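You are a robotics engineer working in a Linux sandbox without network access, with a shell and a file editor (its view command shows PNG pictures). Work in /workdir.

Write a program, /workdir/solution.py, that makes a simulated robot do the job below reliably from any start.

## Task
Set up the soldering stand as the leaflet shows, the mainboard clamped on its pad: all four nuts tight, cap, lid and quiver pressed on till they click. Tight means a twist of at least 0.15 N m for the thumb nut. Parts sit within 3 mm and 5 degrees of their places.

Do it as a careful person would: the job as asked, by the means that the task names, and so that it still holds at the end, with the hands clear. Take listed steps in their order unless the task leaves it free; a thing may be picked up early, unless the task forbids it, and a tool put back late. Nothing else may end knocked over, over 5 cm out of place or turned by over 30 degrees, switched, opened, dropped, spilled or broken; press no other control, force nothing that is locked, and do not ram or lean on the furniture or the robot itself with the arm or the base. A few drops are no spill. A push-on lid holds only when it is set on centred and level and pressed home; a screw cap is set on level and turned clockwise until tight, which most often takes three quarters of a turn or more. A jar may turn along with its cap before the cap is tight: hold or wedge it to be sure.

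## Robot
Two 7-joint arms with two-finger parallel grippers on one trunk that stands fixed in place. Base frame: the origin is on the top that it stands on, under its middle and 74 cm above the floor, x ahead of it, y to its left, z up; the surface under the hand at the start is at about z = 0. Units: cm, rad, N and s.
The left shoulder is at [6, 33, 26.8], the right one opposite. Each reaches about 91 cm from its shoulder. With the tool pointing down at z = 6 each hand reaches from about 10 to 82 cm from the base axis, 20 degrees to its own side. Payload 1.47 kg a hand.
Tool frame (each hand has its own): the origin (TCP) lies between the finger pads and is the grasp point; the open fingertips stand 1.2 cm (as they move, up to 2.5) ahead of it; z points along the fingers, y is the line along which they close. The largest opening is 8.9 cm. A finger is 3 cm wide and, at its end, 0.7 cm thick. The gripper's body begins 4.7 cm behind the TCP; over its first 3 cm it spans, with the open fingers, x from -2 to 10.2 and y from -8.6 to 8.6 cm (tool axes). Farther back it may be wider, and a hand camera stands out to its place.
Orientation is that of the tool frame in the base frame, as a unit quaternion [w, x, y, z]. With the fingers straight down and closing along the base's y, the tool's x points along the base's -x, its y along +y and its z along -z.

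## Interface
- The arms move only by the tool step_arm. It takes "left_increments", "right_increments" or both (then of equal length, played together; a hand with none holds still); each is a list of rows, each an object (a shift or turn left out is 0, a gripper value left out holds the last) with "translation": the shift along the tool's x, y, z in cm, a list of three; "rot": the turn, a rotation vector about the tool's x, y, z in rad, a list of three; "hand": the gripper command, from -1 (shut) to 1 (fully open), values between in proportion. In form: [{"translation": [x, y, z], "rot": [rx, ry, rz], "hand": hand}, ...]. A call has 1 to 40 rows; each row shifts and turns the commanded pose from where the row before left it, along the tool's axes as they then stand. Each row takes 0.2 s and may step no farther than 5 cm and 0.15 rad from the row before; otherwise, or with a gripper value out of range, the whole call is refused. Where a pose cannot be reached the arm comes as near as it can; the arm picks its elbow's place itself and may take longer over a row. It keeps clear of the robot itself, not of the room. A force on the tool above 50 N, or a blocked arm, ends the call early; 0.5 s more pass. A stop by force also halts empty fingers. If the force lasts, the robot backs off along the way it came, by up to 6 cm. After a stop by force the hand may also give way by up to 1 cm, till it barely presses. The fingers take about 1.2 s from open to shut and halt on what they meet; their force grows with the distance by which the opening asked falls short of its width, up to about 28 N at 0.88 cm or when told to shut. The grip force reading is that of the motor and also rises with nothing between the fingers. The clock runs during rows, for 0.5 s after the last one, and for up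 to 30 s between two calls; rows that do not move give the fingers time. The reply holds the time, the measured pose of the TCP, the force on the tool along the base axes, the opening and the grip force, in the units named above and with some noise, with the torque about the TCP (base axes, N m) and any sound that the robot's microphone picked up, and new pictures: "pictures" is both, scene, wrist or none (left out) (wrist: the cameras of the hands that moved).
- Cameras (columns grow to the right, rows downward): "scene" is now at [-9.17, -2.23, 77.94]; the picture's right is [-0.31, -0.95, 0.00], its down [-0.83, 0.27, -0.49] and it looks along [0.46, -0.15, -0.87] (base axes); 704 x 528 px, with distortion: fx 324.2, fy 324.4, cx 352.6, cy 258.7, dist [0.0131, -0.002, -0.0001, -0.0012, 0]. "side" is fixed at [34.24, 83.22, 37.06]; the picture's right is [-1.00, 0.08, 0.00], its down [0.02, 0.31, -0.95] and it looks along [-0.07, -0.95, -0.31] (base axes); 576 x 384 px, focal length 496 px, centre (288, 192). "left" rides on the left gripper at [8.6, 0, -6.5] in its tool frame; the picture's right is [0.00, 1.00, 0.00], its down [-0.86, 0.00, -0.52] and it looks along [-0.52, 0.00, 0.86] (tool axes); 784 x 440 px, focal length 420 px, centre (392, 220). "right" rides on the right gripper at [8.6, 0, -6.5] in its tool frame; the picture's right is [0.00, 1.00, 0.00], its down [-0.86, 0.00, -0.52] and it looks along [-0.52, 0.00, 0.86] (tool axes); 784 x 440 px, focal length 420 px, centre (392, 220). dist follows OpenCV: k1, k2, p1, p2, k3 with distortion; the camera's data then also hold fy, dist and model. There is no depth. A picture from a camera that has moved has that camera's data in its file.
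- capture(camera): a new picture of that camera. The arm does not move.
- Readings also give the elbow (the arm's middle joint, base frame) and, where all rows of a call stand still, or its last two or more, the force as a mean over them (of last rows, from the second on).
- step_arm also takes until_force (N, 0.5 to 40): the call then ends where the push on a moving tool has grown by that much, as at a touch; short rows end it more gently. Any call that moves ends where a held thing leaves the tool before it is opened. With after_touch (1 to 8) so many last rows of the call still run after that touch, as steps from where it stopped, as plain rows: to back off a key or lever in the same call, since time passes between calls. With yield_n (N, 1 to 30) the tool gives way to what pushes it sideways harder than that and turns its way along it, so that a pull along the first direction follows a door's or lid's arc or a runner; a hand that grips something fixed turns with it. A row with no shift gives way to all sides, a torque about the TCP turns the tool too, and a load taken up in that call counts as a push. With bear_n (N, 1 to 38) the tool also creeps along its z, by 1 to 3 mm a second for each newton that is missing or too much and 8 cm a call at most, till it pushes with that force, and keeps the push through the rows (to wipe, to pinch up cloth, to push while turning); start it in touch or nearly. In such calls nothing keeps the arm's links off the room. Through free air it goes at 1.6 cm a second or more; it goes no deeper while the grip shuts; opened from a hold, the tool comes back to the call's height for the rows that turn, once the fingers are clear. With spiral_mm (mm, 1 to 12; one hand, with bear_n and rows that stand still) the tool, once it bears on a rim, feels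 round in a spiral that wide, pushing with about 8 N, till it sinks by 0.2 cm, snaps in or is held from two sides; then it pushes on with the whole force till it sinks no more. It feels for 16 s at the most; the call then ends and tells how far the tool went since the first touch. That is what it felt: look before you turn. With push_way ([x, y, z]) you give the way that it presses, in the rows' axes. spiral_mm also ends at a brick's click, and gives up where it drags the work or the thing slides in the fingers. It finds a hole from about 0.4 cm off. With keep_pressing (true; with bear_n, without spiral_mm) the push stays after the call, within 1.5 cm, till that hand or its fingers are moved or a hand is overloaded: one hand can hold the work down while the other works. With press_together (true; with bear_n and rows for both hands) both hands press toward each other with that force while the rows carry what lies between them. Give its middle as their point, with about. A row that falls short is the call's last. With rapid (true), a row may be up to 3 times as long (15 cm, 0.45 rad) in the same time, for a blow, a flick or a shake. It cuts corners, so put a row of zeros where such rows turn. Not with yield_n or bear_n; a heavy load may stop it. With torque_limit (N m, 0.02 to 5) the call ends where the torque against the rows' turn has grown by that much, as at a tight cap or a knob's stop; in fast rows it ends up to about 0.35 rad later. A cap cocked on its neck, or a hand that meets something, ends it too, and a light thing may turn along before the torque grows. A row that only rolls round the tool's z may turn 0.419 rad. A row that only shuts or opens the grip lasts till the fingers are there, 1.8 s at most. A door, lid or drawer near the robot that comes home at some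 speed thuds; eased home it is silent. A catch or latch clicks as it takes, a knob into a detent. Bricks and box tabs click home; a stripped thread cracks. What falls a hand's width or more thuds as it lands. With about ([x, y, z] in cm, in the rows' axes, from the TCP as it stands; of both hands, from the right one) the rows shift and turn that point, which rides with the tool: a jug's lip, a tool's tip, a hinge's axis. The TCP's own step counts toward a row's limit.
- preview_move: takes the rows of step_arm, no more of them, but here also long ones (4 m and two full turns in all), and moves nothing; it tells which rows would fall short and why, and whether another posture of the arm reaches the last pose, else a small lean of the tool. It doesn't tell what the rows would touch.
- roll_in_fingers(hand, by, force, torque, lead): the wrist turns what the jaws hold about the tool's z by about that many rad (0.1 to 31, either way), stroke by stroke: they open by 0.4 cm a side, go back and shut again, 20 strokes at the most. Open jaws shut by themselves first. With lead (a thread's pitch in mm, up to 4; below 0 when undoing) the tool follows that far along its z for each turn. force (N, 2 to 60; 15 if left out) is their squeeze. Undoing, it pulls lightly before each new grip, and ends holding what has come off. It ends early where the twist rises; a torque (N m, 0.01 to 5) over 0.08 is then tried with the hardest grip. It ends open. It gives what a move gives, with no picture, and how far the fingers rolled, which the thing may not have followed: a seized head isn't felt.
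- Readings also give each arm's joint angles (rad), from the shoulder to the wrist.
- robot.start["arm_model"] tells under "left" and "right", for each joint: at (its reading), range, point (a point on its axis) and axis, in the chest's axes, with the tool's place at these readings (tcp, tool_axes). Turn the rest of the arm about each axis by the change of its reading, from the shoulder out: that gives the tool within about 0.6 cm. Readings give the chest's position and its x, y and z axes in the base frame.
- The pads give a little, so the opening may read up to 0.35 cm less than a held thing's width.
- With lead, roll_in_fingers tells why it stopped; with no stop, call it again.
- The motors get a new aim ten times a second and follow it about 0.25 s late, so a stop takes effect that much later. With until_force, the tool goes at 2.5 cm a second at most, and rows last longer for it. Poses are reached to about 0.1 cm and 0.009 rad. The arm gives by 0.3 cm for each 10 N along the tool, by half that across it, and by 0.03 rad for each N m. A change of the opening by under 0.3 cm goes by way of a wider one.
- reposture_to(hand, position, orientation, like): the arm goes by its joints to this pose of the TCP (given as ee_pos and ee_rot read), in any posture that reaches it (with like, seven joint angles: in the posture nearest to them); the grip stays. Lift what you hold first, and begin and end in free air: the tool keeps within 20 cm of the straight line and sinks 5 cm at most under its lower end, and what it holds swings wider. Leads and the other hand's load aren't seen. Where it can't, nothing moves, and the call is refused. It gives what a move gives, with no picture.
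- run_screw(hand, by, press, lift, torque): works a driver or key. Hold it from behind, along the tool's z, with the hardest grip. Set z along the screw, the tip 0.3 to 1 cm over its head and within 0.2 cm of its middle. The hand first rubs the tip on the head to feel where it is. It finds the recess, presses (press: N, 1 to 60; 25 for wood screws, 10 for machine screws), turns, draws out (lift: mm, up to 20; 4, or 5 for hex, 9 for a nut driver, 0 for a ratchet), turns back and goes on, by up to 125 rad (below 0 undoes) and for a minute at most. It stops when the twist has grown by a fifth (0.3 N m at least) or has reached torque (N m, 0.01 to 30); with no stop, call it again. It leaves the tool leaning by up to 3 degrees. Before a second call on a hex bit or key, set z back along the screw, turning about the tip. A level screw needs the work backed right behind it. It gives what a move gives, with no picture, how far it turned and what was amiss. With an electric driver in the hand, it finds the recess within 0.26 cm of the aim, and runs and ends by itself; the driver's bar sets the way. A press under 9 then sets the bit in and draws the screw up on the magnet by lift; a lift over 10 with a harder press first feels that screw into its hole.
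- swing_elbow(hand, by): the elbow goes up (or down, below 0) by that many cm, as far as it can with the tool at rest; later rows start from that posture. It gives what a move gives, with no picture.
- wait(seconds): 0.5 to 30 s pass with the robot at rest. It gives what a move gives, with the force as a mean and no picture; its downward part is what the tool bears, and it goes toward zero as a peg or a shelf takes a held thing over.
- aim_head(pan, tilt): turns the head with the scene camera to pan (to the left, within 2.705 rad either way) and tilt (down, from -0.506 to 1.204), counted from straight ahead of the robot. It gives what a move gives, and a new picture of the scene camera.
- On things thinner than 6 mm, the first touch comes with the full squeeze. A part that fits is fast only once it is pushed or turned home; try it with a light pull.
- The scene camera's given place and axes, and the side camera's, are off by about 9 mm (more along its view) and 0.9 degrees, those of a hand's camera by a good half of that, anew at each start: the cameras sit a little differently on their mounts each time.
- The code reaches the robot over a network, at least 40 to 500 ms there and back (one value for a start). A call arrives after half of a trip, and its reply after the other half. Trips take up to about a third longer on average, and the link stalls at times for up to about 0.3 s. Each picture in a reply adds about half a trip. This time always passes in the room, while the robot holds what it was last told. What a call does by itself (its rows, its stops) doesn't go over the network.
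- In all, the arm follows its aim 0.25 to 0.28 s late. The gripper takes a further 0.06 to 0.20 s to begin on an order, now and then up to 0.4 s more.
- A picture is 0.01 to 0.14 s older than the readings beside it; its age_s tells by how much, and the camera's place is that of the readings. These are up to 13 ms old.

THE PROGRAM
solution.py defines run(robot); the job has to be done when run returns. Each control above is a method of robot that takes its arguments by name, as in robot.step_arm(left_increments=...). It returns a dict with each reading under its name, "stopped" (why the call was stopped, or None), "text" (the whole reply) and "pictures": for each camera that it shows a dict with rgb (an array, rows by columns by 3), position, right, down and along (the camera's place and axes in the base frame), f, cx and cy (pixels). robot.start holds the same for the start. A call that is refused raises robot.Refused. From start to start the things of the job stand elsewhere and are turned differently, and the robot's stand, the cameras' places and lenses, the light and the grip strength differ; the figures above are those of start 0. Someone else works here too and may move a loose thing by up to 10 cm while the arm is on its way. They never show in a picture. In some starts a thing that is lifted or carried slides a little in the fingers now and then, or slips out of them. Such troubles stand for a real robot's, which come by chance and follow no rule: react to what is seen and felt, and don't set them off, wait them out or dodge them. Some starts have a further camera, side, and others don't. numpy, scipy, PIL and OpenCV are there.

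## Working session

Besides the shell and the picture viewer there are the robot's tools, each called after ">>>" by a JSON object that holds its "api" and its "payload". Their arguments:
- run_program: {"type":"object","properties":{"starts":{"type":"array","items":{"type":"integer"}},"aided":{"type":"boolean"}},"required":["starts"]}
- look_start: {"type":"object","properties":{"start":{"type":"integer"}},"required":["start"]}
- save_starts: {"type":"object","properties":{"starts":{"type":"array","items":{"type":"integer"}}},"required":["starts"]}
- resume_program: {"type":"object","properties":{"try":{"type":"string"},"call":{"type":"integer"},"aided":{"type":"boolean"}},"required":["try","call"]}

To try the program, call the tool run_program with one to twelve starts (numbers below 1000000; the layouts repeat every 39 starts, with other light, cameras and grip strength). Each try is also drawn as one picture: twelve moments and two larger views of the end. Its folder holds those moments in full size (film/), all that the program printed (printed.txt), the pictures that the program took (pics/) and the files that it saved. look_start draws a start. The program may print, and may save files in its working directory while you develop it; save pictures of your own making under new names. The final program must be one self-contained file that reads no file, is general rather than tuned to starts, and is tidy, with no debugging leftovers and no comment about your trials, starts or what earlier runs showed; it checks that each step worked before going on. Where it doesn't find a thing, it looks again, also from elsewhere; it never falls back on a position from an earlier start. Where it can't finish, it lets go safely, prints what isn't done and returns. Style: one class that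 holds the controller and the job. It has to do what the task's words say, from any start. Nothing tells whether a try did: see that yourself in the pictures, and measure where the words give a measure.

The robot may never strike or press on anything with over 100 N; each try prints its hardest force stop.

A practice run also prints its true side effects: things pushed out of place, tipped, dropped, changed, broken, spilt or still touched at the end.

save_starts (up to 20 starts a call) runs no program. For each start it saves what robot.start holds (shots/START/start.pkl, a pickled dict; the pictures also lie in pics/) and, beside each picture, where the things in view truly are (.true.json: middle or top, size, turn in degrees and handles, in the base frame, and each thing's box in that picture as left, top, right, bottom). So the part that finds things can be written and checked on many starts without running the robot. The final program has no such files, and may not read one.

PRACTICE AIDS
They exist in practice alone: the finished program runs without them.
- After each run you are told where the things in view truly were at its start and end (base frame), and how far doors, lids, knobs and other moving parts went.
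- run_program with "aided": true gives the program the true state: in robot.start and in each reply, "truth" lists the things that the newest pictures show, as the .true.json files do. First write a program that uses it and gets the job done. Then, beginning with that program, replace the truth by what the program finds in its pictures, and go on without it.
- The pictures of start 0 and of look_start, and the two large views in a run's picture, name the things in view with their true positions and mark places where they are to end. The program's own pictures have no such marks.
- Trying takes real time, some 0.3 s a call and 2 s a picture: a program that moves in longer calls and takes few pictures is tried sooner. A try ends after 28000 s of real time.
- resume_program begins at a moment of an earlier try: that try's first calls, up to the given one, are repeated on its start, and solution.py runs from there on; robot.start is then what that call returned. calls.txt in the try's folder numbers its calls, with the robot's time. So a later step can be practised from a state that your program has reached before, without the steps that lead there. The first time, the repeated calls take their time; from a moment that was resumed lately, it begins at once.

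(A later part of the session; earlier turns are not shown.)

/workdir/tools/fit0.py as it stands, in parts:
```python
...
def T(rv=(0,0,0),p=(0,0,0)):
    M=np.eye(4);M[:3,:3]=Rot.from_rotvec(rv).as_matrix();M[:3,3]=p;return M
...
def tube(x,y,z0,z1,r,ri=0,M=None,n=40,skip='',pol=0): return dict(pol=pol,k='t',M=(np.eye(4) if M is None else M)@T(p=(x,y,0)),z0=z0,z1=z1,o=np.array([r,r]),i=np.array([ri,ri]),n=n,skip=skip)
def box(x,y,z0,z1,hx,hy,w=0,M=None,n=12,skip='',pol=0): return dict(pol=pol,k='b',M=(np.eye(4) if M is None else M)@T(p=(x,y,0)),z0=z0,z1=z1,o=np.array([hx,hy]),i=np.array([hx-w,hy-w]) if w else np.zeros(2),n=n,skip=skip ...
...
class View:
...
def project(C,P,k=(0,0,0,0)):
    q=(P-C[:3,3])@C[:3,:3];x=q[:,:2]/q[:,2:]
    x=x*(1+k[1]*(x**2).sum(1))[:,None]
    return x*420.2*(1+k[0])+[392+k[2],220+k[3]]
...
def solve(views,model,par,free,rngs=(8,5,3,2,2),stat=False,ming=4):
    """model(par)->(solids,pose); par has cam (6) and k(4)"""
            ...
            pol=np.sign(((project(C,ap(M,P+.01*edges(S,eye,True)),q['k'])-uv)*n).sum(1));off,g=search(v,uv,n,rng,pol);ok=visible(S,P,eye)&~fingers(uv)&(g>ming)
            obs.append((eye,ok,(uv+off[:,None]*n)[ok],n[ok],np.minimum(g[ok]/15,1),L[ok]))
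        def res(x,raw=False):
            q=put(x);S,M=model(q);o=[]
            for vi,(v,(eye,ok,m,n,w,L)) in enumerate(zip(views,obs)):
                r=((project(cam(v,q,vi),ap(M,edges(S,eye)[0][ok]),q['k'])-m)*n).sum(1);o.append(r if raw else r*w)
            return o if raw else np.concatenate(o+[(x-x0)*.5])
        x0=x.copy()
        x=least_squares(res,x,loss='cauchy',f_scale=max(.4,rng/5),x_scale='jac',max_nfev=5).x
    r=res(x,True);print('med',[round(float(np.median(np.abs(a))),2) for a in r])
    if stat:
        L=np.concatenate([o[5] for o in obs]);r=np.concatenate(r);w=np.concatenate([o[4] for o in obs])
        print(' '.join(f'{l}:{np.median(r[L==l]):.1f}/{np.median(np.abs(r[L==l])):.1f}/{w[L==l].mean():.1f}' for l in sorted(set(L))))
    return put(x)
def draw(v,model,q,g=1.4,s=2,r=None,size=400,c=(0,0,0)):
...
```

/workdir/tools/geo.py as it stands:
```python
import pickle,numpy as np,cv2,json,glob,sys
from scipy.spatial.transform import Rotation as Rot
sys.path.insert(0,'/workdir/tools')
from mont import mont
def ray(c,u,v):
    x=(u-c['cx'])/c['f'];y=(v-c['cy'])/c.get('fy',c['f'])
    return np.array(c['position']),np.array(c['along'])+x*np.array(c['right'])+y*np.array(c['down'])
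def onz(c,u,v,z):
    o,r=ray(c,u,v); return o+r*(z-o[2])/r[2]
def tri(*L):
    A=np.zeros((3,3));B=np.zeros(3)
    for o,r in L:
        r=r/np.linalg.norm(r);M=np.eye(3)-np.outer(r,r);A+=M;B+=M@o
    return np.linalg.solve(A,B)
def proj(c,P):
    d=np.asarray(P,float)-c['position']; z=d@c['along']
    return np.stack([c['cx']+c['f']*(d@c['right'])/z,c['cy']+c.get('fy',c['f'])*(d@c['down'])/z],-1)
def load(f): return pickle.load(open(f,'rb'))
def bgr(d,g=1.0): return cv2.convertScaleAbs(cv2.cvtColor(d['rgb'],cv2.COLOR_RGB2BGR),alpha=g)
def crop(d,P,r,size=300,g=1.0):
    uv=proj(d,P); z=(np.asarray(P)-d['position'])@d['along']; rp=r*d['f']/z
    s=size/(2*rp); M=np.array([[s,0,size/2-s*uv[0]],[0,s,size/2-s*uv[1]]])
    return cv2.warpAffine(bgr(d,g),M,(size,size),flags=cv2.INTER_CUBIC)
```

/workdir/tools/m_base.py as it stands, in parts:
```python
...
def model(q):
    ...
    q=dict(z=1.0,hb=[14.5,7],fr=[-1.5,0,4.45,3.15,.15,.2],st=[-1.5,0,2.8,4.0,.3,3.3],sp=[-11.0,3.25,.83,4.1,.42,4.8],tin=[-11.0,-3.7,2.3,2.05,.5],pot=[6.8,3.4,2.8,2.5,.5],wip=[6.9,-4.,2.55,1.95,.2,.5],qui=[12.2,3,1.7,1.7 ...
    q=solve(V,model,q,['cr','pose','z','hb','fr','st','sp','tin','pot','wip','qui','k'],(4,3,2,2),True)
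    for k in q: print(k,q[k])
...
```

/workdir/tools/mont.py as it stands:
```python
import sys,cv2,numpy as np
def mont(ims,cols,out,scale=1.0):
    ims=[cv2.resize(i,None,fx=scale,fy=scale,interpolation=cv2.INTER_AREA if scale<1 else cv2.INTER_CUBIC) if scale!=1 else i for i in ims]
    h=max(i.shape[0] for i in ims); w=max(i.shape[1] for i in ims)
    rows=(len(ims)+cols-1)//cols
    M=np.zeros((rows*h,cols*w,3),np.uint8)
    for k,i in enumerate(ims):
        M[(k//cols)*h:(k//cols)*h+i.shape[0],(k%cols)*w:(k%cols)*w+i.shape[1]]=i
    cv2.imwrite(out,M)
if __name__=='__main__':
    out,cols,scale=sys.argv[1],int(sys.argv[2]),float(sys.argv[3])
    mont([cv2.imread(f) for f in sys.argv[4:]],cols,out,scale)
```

View /workdir/view/a.png

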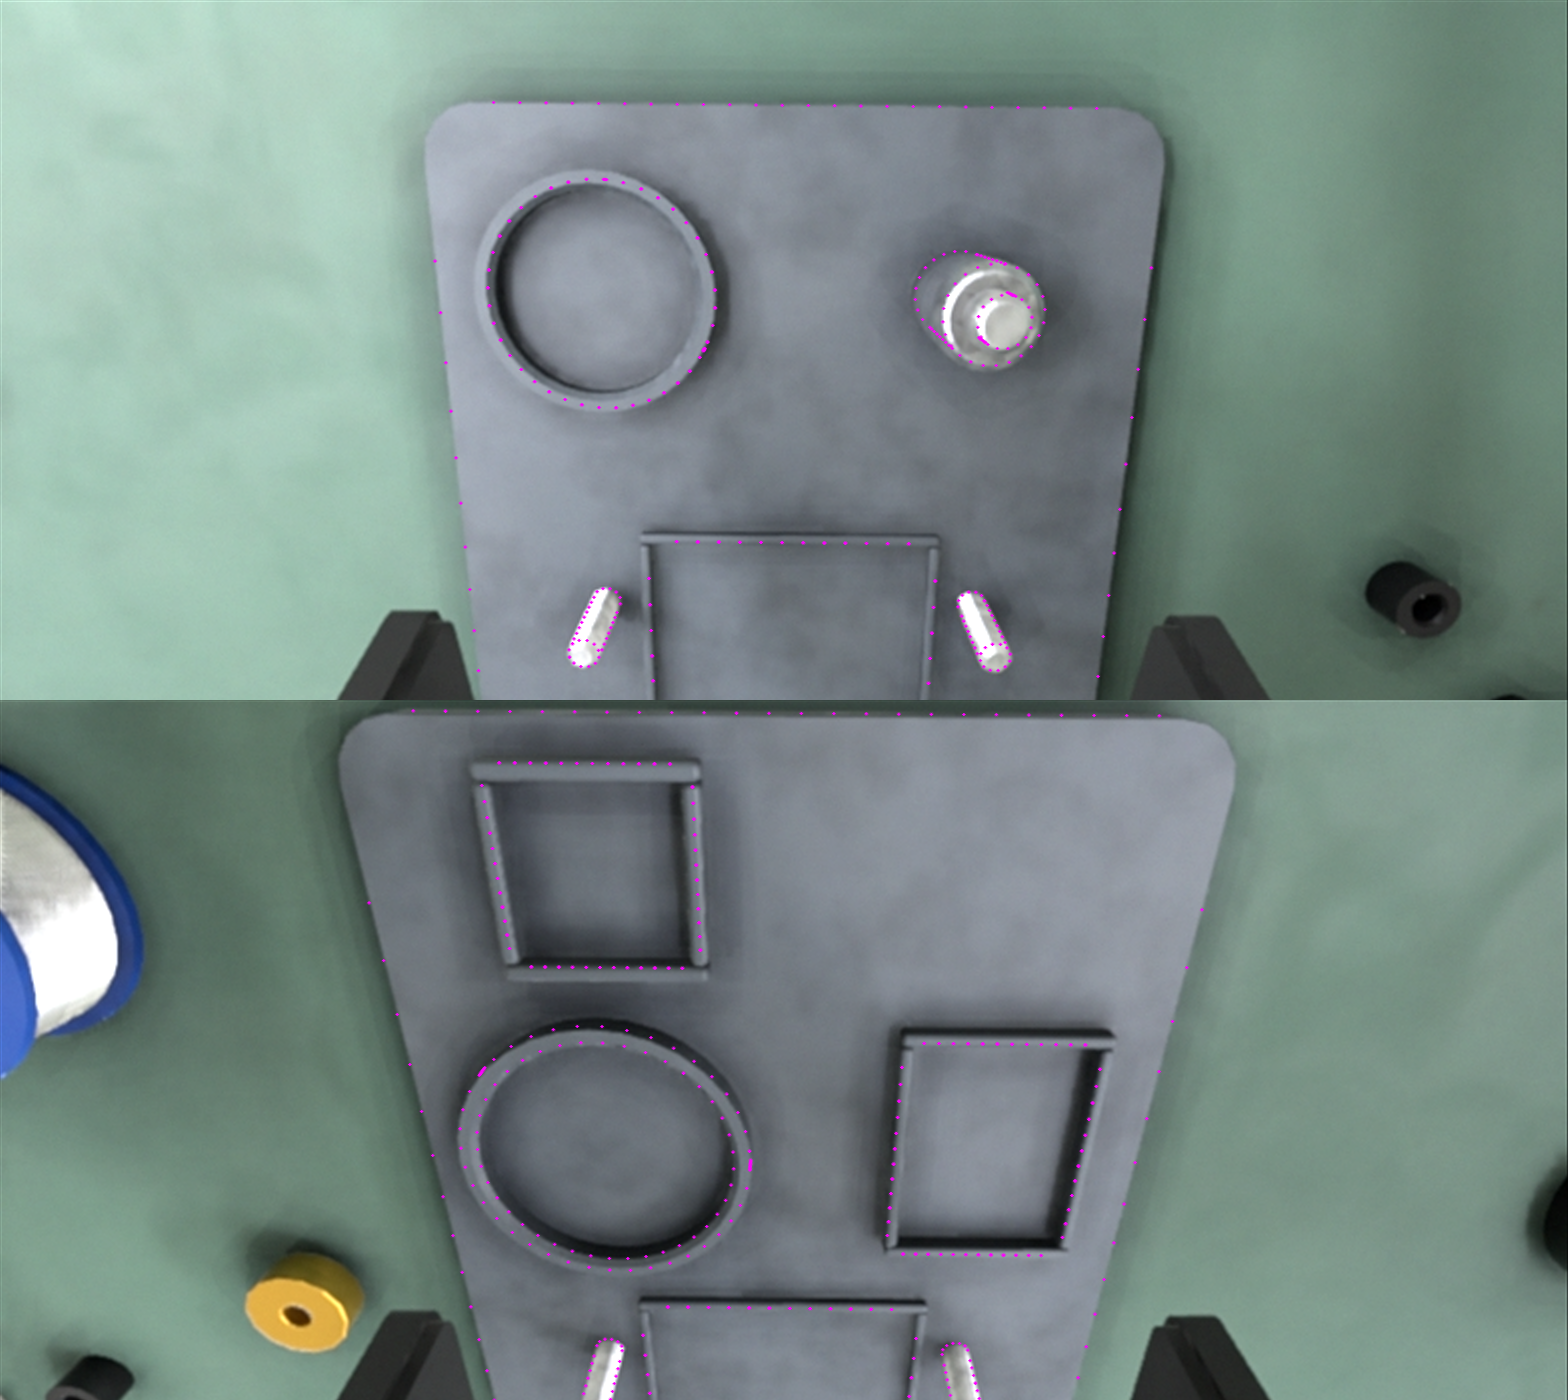

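```bash
cd /workdir; python3 - <<'E'
s=open('tools/fit0.py').read()
a=s.index("        x=least_squares(");b=s.index("    r=res(x,True)")
s=s[:a]+"""        r=res(x);J=np.array([(res(x+1e-4*e)-r)/1e-4 for e in np.eye(len(x))]).T;dx=np.zeros(len(x))
        for _ in range(8):
            w=1/(1+((r+J@dx)/max(.4,rng/5))**2);dx=-np.linalg.solve(J.T@(J*w[:,None])+np.eye(len(x))*10,J.T@(w*r))
        x=x+dx
"""+s[b:]
open('tools/fit0.py','w').write(s)
E
sed -i 's/(4,3,2,2),True/(4,4,3,3,2,2,2),True/' tools/m_base.py; time python3 tools/m_base.py
```

```text
med [0.28, 0.31, 0.27, 0.21, 0.21, 0.5, 0.3, 0.26, 0.36, 0.49, 0.3]
0B:-0.0/1.1/0.8 0T:-0.0/0.3/0.7 10T:-0.0/0.2/0.8 10t:0.0/0.3/0.9 11T:-0.1/0.2/0.9 11t:0.0/0.2/1.0 1T:0.1/0.3/0.8 1t:-0.0/0.2/0.9 2S:-0.1/0.3/0.9 2T:-0.3/0.7/1.0 3S:0.0/0.3/1.0 3T:-0.4/0.6/0.9 4S:0.0/0.3/1.0 4T:-0.4/0.8/1.0 5S:-0.0/0.3/1.0 5T:-0.4/0.7/1.0 6S:0.3/1.0/0.8 6T:0.1/0.5/1.0 7S:-0.2/0.3/0.9 7T:-0.0/0.6/1.0 8T:-0.0/0.2/0.8 8t:0.1/0.3/0.8 9T:-0.1/0.7/0.9 9t:-0.1/0.4/0.9
z 1.089770426104885
hb [14.4891  7.0033]
fr [-1.4975 -0.0221  4.4584  3.1568  0.1579  0.248 ]
st [-1.4904 -0.0014  2.7972  4.0039  0.3047  3.1895]
sp [-11.0415   3.2559   0.8294   4.0994   0.4253   4.825 ]
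tin [-10.9963  -3.8031   2.3031   2.0683   0.4793]
pot [6.8178 3.403  2.8045 2.4444 0.5085]
wip [ 7.0033 -4.0217  2.4756  1.8778  0.1837  0.4625]
qui [12.1979  2.9812  1.7109  1.7103  0.2483  0.5843]
pose [33.358  -2.0245 -1.5701]
cr [-0.0036 -0.003  -0.0056 -0.24   -0.0071 -0.467 ]
k [ 0.0011  0.0017 -0.6855 -0.2698]
real	0m15.187s
user	0m13.180s
sys	0m0.115s
```

```bash
cd /workdir; cat > tools/m_base2.py <<'E'
import sys; sys.path.insert(0,'tools')
from m_base import *
q=pickle.load(open('tools/qbase.pkl','rb'));q['k']=np.zeros(4)
V=[]
for i in range(11):
    v=View(load(f'runs/006_start1/R{i}.pkl'));v.cam='cr';V.append(v)
q=solve(V,model,q,['cr','pose'],(2,2,2));print(q['cr'],q['pose'])
q2=dict(q)
for i in range(11): q2[f'v{i}']=np.zeros(3)
q2=solve(V,model,q2,[f'v{i}' for i in range(11)],(2,2,2));print(np.round([q2[f'v{i}'] for i in range(11)],2).T)
V=[]
for i in range(4):
    v=View(load(f'runs/006_start1/L{i}.pkl'));v.cam='cl';V.append(v)
q['cl']=np.zeros(6)
q=solve(V,model,q,['cl'],(20,14,10,6,4,3));print(q['cl'])
pr=q['pose'];q=solve(V,model,q,['cl','pose'],(4,3,2,2));print(q['cl'],q['pose']);q['pose']=pr
pickle.dump(q,open('tools/qbase2.pkl','wb'))
ims=[]
from geo import crop
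for k,P,r in [('quiver1',(43.5,-27,3),5),('quiver2',(43.5,-27,3),5),('cap2',(30,-43.5,.6),2),('pot0',(22.9,-22.7,2),3.5),('pot1',(22.9,-22.7,2),3.5),('reel0',(47.7,-13.4,1.4),3.7),('board0',(27.6,20.7,1.5),4),('board1',(27.6,20.7,1.5),4),('pad1',(27.6,42.9,.5),5),('nut1',(27.9,31.5,1.2),1.8),('bar1',(46.5,25.5,1.6),6),('sp0',(47.3,2.3,.5),1.5)]:
    ims.append(crop(load(f'runs/006_start1/{k}.pkl'),P,r,340,1.15))
mont(ims,4,'view/a.png')
E
python3 tools/m_base2.py
```

```text
med [0.27, 0.31, 0.25, 0.19, 0.19, 0.47, 0.3, 0.3, 0.38, 0.53, 0.3]
[-0.0043 -0.0021 -0.0057 -0.2279 -0.0092 -0.4366] [33.358  -2.0254 -1.5701]
med [0.2, 0.22, 0.21, 0.2, 0.18, 0.23, 0.26, 0.27, 0.26, 0.27, 0.24]
[[-0.01  0.02 -0.01 -0.   -0.    0.01  0.01 -0.01 -0.01  0.02  0.01]
 [ 0.01  0.    0.01  0.01 -0.   -0.02  0.    0.   -0.   -0.02 -0.01]
 [-0.02  0.    0.    0.   -0.    0.02  0.01 -0.01  0.02 -0.    0.01]]
med [0.3, 0.73, 0.84, 0.8]
[ 0.0082  0.0056  0.0017 -0.5032 -0.3389  0.2516]
med [0.24, 0.36, 0.23, 0.41]
[-0.0035  0.0055  0.0008 -0.5279 -0.5768  0.2522] [33.4266 -2.0446 -1.5701]
```

View /workdir/view/a.png

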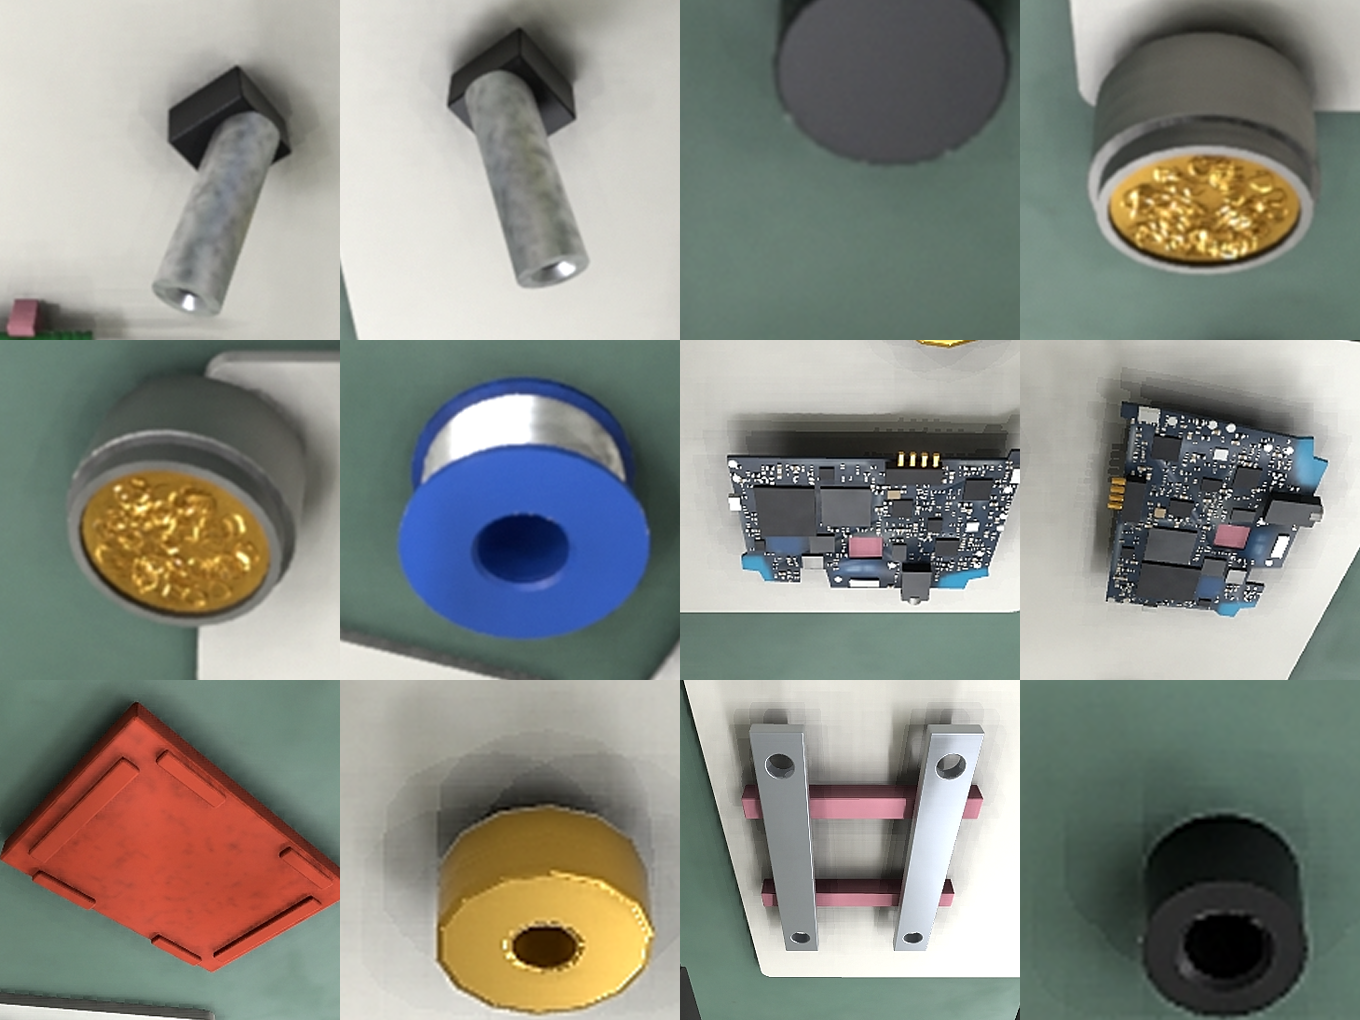

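```bash
cd /workdir
cat > tools/m_parts.py <<'E'
import sys; sys.path.insert(0,'tools')
from geo import load,mont
from fit0 import *
import pickle
np.set_printoptions(suppress=True,linewidth=160,precision=3)
q0=pickle.load(open('tools/qbase2.pkl','rb'))
def views(names,cam):
    V=[]
    for n in names:
        v=View(load(f"runs/{'005' if '_' in n else '006'}_start1/{n}.pkl"));v.cam=cam;V.append(v)
    return V
def pose(q): p=q['p'];return T((q['t'][0],q['t'][1],0),(p[0],p[1],q['z']))@T((0,0,p[2]))
ims=[]
def do(name,V,model,q,stages,r,c=(0,0,0),show=(0,1)):
    q=dict(dict(t=[0,0.]),**q,cl=q0['cl'],cr=q0['cr'],k=np.zeros(4));print('==',name)
    for i,(free,rng) in enumerate(stages): q=solve(V,lambda q:(model(q),pose(q)),q,free.split(),rng)
    print({k:np.round(v,3).tolist() for k,v in q.items() if k not in('cl','cr','k')})
    for i in show: ims.append(draw(V[i],lambda q:(model(q),pose(q)),q,r=r,size=340,c=c,g=1.1))
    return q
A=(12,8,6,4);F=(4,3,3,2,2,2)
def pad(q):
    S=[box(0,0,0,q['h'],4.2,2.9,skip='S')];x,w,l,h=q['e'];a,b,c,d=q['s']
    for g in(-1,1):
        S.append(box(g*x,0,q['h'],h,w,l,skip='B',pol=1))
        for k in(-1,1): S.append(box(k*a,g*b,q['h'],h,c,d,skip='B',pol=1,n=5))
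    return S
do('pad',views(['pad_a','pad1','pad0','pad2','pad_b'],'cl'),pad,dict(p=[27.6,42.9,np.radians(148)],z=0,h=.8,e=[3.45,.2,1.9,1.0],s=[2.4,2.55,.8,.17]),[('p',A),('p z h e s',F)],5.3)
do('bar',views(['bar_a','bar1','bar0','bar2','bar_b'],'cl'),lambda q:[box(0,0,0,q['h'],*q['d'],skip='S'),tube(0,q['y'],0,q['h'],q['r'],skip='BS',n=20)|dict(ghost=1),tube(0,-q['y'],0,q['h'],q['r'],skip='BS',n=20)],dict(p=[44.2,25.5,0],z=1.3,h=.5,d=[.7,5],y=4,r=.38),[('p',A),('p z h d y r',F)],5.5,show=(1,))
do('nut',views(['nut1','nut0','nut2','nut_a','nut_b'],'cl'),lambda q:[tube(0,0,0,q['h'],*q['d'],skip='b')],dict(p=[27.9,31.5,0],z=.5,h=1.3,d=[1.08,.33]),[('p',A),('p z h d',F)],1.7,(0,0,.6),(0,))
do('sp',views(['sp0','sp1'],'cl'),lambda q:[tube(0,0,0,q['h'],*q['d'],skip='b')],dict(p=[47.3,2.3,0],z=0,h=1.1,d=[.7,.35]),[('p',A),('p z h d',F)],1.3,(0,0,.6),(0,))
do('reel',views(['reel0','reel1','reel_a','reel_b'],'cr'),lambda q:[tube(0,0,0,q['f'],q['r'],skip='S'),tube(0,0,q['h']-q['f'],q['h'],q['r'],q['ri'],skip='Sb'),tube(0,0,q['f'],q['h']-q['f'],q['w'],q['ri'],skip='Ttb')],dict(p=[47.7,-13.4,0],z=0,h=2.8,f=.2,r=2.45,ri=.92,w=2.1),[('p',A),('p z h f r ri w',F)],3.5,(0,0,1.4),(0,))
do('pot',views(['pot0','pot1','pot_a','pot_b'],'cr'),lambda q:[tube(0,0,0,q['h'],q['r']),tube(0,0,q['h'],q['h2'],*q['r2'],skip='bB')],dict(p=[22.9,-22.7,0],t=[0,.0],z=.4,h=2.2,h2=2.8,r=2.4,r2=[2.15,1.9]),[('p t z',(20,15,12,10,8,6,4)),('p t z h h2 r r2',F)],3.5,(0,0,1.4))
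do('cap',views(['cap_b','cap2','cap_a'],'cr'),lambda q:[tube(0,0,0,q['h'],q['r'])],dict(p=[30.9,-43.4,0],z=0,h=1.2,r=1.2),[('p',(20,15,10,6)),('p z h r',F)],2,(0,0,.6),(0,))
do('lid',views(['lid_b','lid_a'],'cr'),lambda q:[tube(0,0,0,q['h'],*q['r'],skip='b')],dict(p=[13.7,-6.8,0],z=0,h=1.,r=[2.45,1.4]),[('p',(20,15,10,6)),('p h r',F)],3.3,(0,0,.6),(0,))
def qv(q):
    return [box(0,0,0,q['h'],q['w'],q['w'],n=6),tube(0,0,0,q['L'],*q['r'],M=T((q['a'],0,0),(0,q['y'],q['h'])),skip='Bb')]
V=views(['quiver1','quiver2','quiver_a','quiver_b'],'cr')
do('quiver',V,qv,dict(p=[43.5,-27,np.radians(-150)],z=.5,h=1.5,w=1.4,L=5.5,r=[.95,.55],a=.4,y=0),[('p',(20,15,10,8)),('p h L a y',(12,10,8,6,4)),('p z h w L a y r',F)],4.5,(0,-1,3))
mont(ims,4,'view/a.png')
E
python3 tools/m_parts.py | grep -v '^med'
```

```text
== pad
{'t': [0.0, 0.0], 'p': [27.685, 42.836, 2.577], 'z': 0.157, 'h': 0.663, 'e': [3.534, 0.256, 1.964, 0.897], 's': [2.338, 2.608, 0.83, 0.179]}
== bar
{'t': [0.0, 0.0], 'p': [44.333, 25.447, 0.0], 'z': 1.379, 'h': 0.487, 'd': [0.676, 4.991], 'y': 4.006, 'r': 0.382}
== nut
{'t': [0.0, 0.0], 'p': [28.028, 31.439, -0.193], 'z': 0.646, 'h': 1.247, 'd': [1.081, 0.314]}
== sp
{'t': [0.0, 0.0], 'p': [47.437, 2.24, 0.009], 'z': 0.057, 'h': 1.024, 'd': [0.693, 0.329]}
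== reel
{'t': [0.0, 0.0], 'p': [47.737, -13.431, -0.127], 'z': 0.186, 'h': 2.58, 'f': 0.01, 'r': 2.632, 'ri': 0.964, 'w': 2.269}
== pot
{'t': [-0.0, -0.204], 'p': [23.248, -22.732, -0.057], 'z': 0.595, 'h': 2.102, 'h2': 2.769, 'r': 2.396, 'r2': [2.159, 1.934]}
== cap
{'t': [0.0, 0.0], 'p': [31.801, -43.702, -0.041], 'z': 0.089, 'h': 1.169, 'r': 1.283}
== lid
{'t': [0.0, 0.0], 'p': [14.189, -7.325, -0.002], 'z': 0, 'h': 1.075, 'r': [2.485, 1.267]}
== quiver
{'t': [0.0, 0.0], 'p': [44.641, -27.127, -2.349], 'z': 0.576, 'h': 1.571, 'w': 1.374, 'L': 5.004, 'r': [1.003, 0.622], 'a': 0.366, 'y': -0.699}
```

View /workdir/view/a.png

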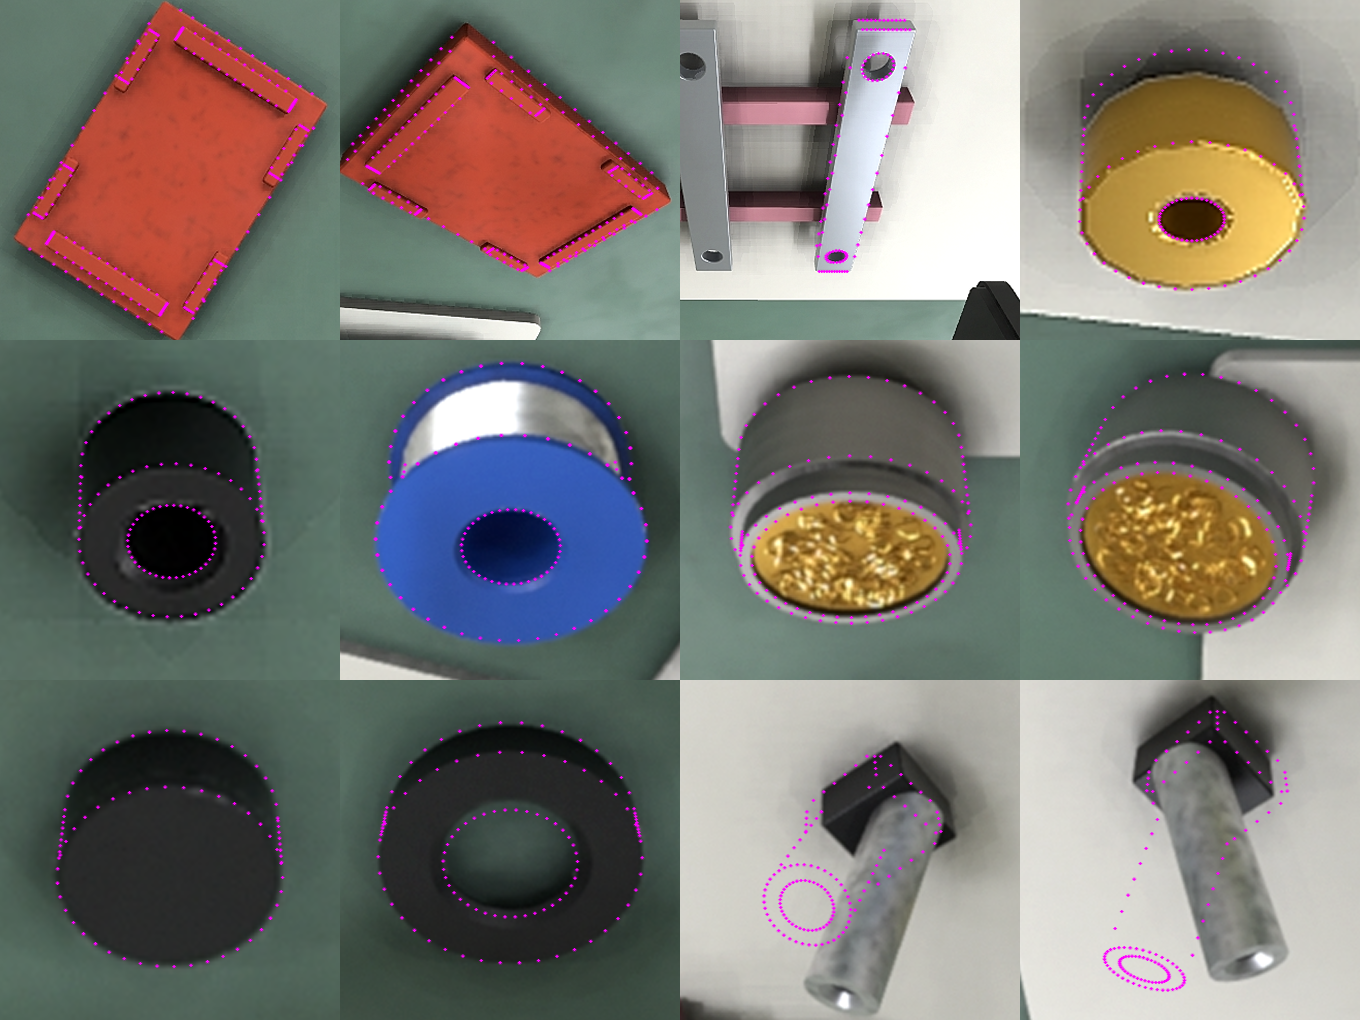

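```bash
cd /workdir; python3 - <<'E'
s=open('tools/m_parts.py').read()
a=s.index("def pad(q)")
open('tools/m_parts_lib.py','w').write(s[:a])
E
cat > tools/m2.py <<'E'
import sys; sys.path.insert(0,'tools')
from m_parts_lib import *
def qv(q):
    return [box(0,0,0,q['h'],q['w'],q['w'],n=6),tube(0,0,0,q['L'],*q['r'],M=T((q['a'],0,0),(0,q['y'],q['h'])),skip='Bb')]
V=views(['quiver1','quiver2','quiver_a','quiver_b'],'cr')
do('quiver',V,qv,dict(p=[44.3,-26.7,np.radians(-53)],z=.58,h=1.3,w=1.35,L=5.5,r=[.95,.55],a=.35,y=0),[('p',(20,15,10,8)),('p h L a y',(12,10,8,6,4)),('p z h w L a y r',F)],4.5,(0,-1,3),(0,1,2))
do('nut',views(['nut1','nut0','nut2','nut_a','nut_b'],'cl'),lambda q:[tube(0,0,0,q['h'],*q['d'],skip='b')],dict(p=[28,31.45,0],z=.98,h=.9,d=[1.08,.33]),[('p z h d',F)],1.7,(0,0,.6),(1,))
def rect(v,P,yaw,z,hx,hy,s):
    c=q0[v.cam];C=v.C0@T(c[:3],c[3:]);X,Y=np.meshgrid(np.arange(-hx,hx,1/s),np.arange(hy,-hy,-1/s))
    W=ap(T((0,0,yaw),(P[0],P[1],z)),np.c_[X.ravel(),Y.ravel(),0*X.ravel()]);uv=project(C,W).astype(np.float32).reshape(*X.shape,2)
    im=cv2.remap(v.d['rgb'][...,::-1].copy(),uv[...,0],uv[...,1],cv2.INTER_CUBIC);im=cv2.convertScaleAbs(im,alpha=1.2)
    for x in np.arange(-int(hx),hx):
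        for y in np.arange(-int(hy),hy): cv2.drawMarker(im,(int((x+hx)*s),int((hy-y)*s)),(0,255,0) if (x or y) else (0,0,255),cv2.MARKER_CROSS,6)
    return im
B=views(['board_a','board0'],'cl')
top=np.hstack(ims)
b=np.hstack([rect(v,(27.72,20.64),-np.pi/2,1.5,3.4,2.7,100) for v in B])
I=views(['iron_a','iron0'],'cr')
i=np.vstack([rect(v,(36.75,-37.3),0,2.15,9.7,1.3,70)[:,:1360] for v in I])
i=np.pad(i,((0,0),(0,1360-i.shape[1]),(0,0)))
cv2.imwrite('view/a.png',np.vstack([top,b,i]))
E
python3 tools/m2.py | grep -v '^med'
```

```text
== quiver
{'t': [0.0, 0.0], 'p': [45.038, -26.733, -0.923], 'z': 0.631, 'h': 1.683, 'w': 1.366, 'L': 5.543, 'r': [0.948, 0.524], 'a': 0.525, 'y': 0.713}
== nut
{'t': [0.0, 0.0], 'p': [28.03, 31.44, -0.018], 'z': 1.018, 'h': 0.874, 'd': [1.081, 0.314]}
```

View /workdir/view/a.png

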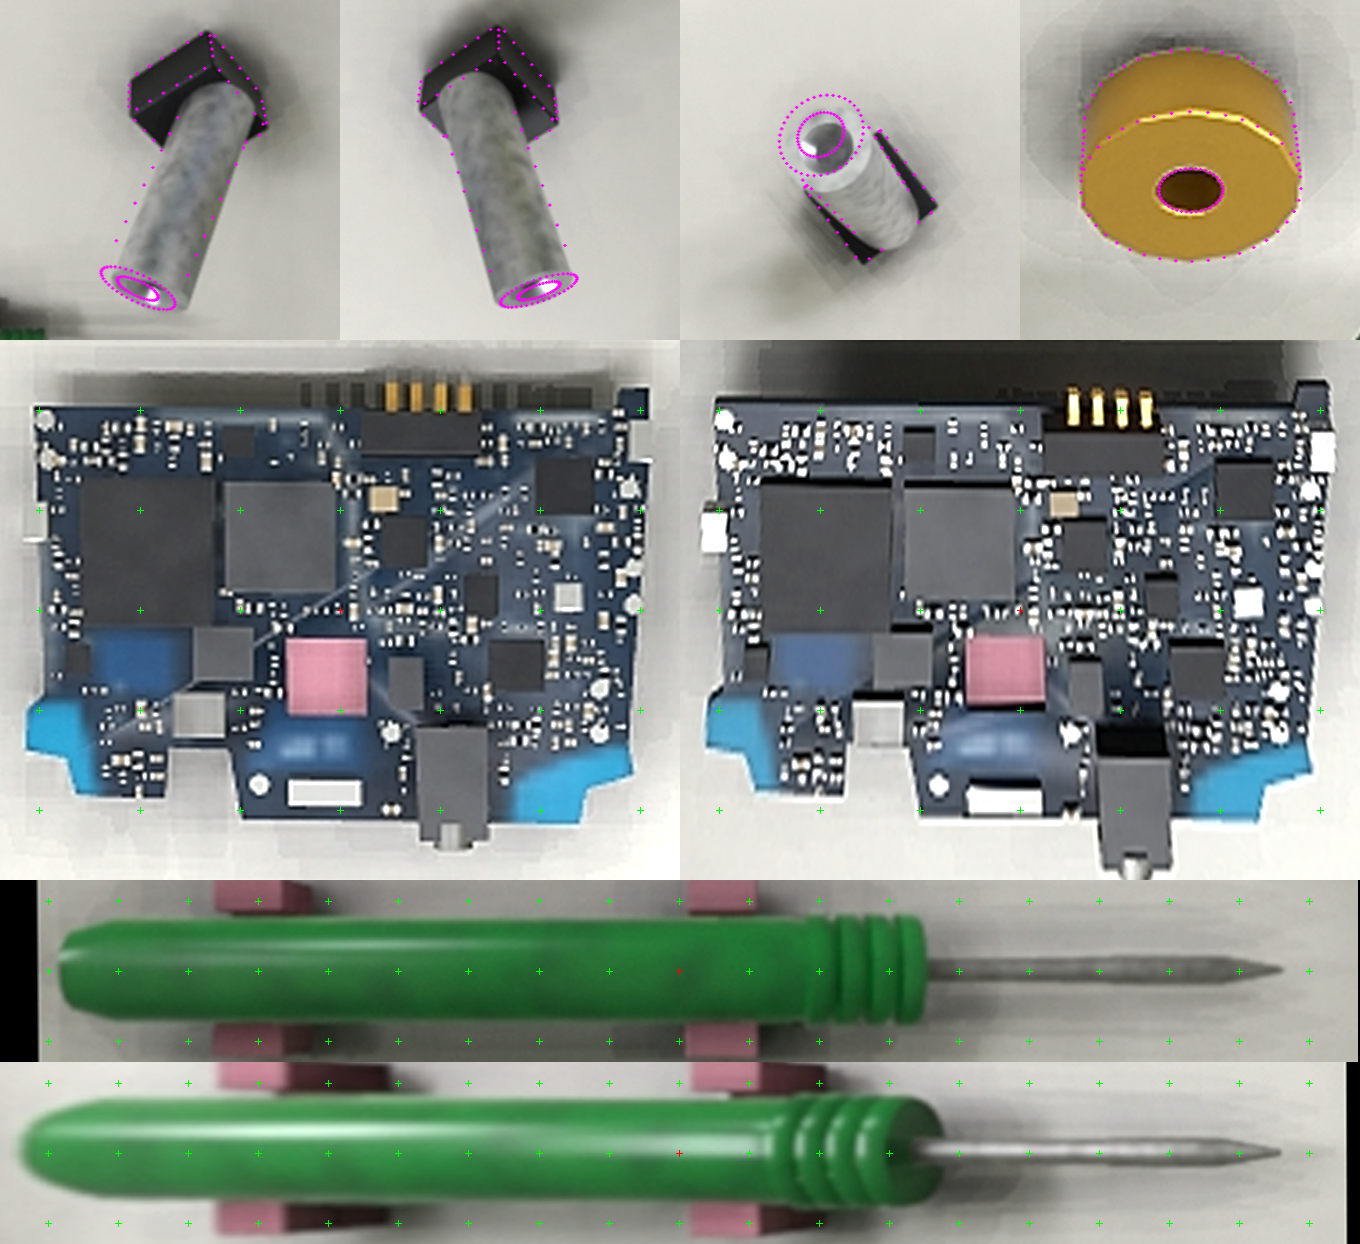

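```bash
cd /workdir
cat > tools/m3.py <<'E'
import sys; sys.path.insert(0,'tools')
from m_parts_lib import *
def qv(q):
    return [box(0,0,0,q['h'],q['w'],q['w'],n=6),tube(0,0,0,q['L'],*q['r'],M=T((q['a'],0,0),(0,q['y'],q['h'])),skip='Bb')]
V=views(['quiver1','quiver2','quiver_a','quiver_b'],'cr')
do('quiver',V,qv,dict(p=[45.03,-26.73,np.radians(-53)],z=.6,h=1.6,w=1.36,L=5.4,r=[.95,.55],a=.42,y=0.6),[('p h L a y',(8,8,6,6,4)),('p z h w L a y r',F+F)],4.5,(0,-1,3),(0,1,2))
c=q0['cl'];N=np.eye(4);a=np.arctan2(.5167,.8562);N[:3,:3]=np.c_[[0,1,0],[-np.cos(a),0,-np.sin(a)],[-np.sin(a),0,np.cos(a)]];N[:3,3]=8.62,0,-6.55
C=N@T(c[:3],c[3:]);print(C[:3,3])
ims[:]=[i[:300,:300] for i in ims]
for i,w in enumerate((8.87,6.68,4.48,2.21,1.25)):
    d=load(f'runs/006_start1/fing{i}.pkl');s=50
    X,Z=np.meshgrid(np.arange(-3,3,1/s),np.arange(-2,4,1/s));uv=project(C,np.c_[X.ravel(),0*X.ravel()+w/2*(1 if C[1,3]<0 else -1),Z.ravel()]).astype(np.float32).reshape(*X.shape,2)
    im=cv2.convertScaleAbs(cv2.remap(d['rgb'][...,::-1].copy(),uv[...,0],uv[...,1],cv2.INTER_CUBIC),alpha=2.2)
    for x in range(-3,3):
        for z in range(-2,4): cv2.drawMarker(im,((x+3)*s,(z+2)*s),(0,255,0) if (x or z) else (0,0,255),cv2.MARKER_CROSS,6)
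    if i<4: ims.append(im)
ims.append(cv2.resize(cv2.convertScaleAbs(load('runs/006_start1/fing5.pkl')['rgb'][290:,330:480,::-1],alpha=2),(300,300)))
ims+=[cv2.resize(cv2.convertScaleAbs(load(f'runs/006_start1/fing{i}.pkl')['rgb'][290:,x:x+150,::-1],alpha=2),(300,300),interpolation=cv2.INTER_CUBIC) for i,x in((0,110),(0,560))]
ims+=[cv2.resize(load(f'runs/006_start1/fside{i}.pkl')['rgb'][:260,150:410,::-1],(300,300)) for i in(0,5)]
mont(ims,4,'view/a.png')
E
python3 tools/m3.py | grep -v '^med'
```

```text
== quiver
{'t': [0.0, 0.0], 'p': [45.056, -26.742, -0.9], 'z': 0.634, 'h': 1.649, 'w': 1.371, 'L': 5.574, 'r': [0.946, 0.568], 'a': 0.433, 'y': 0.585}
[ 8.984 -0.528 -6.036]
```

View /workdir/view/a.png

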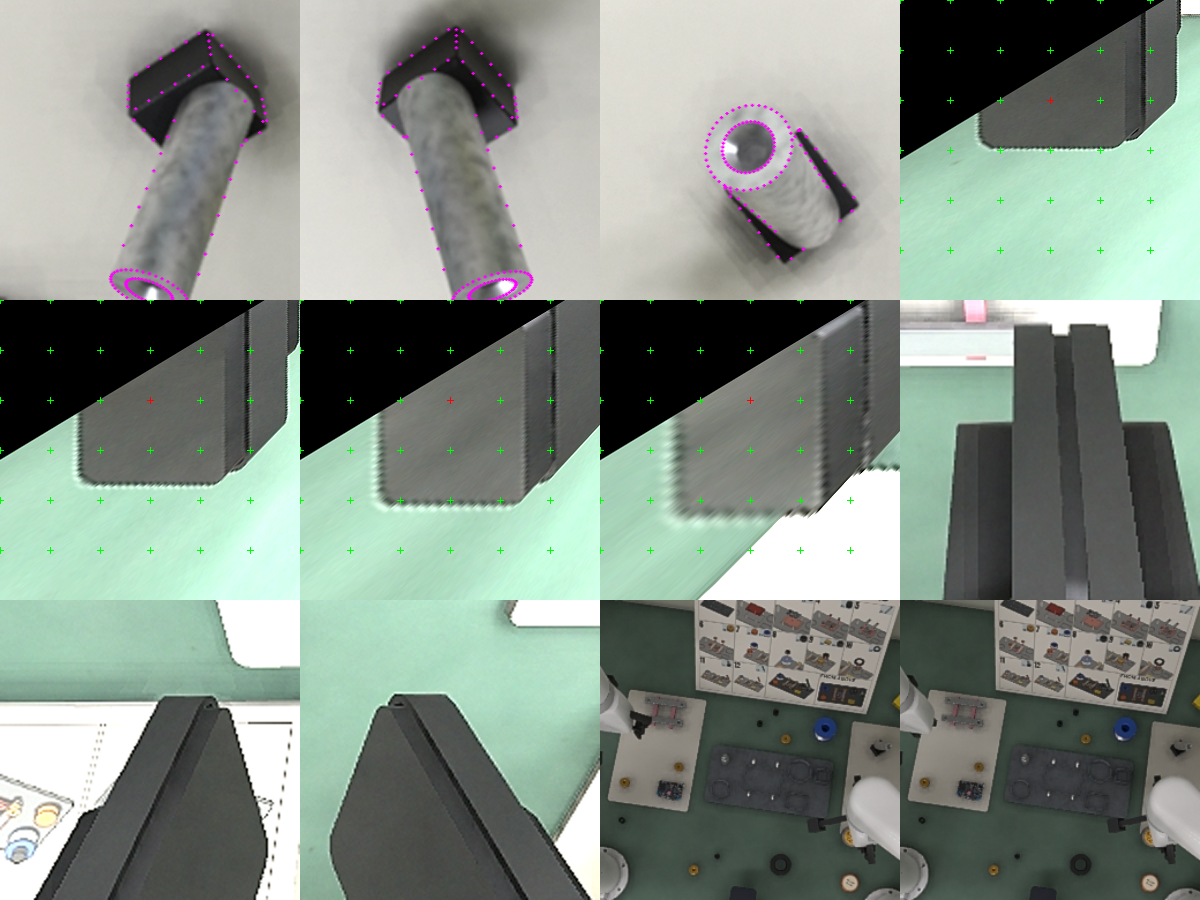

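```bash
cd /workdir
python3 -c "
import cv2;i=cv2.imread('runs/006_start1/film.png');print(i.shape);cv2.imwrite('view/a.png',cv2.resize(i,None,fx=.7,fy=.7,interpolation=cv2.INTER_AREA))"
```

```text
(1000, 1280, 3)
```

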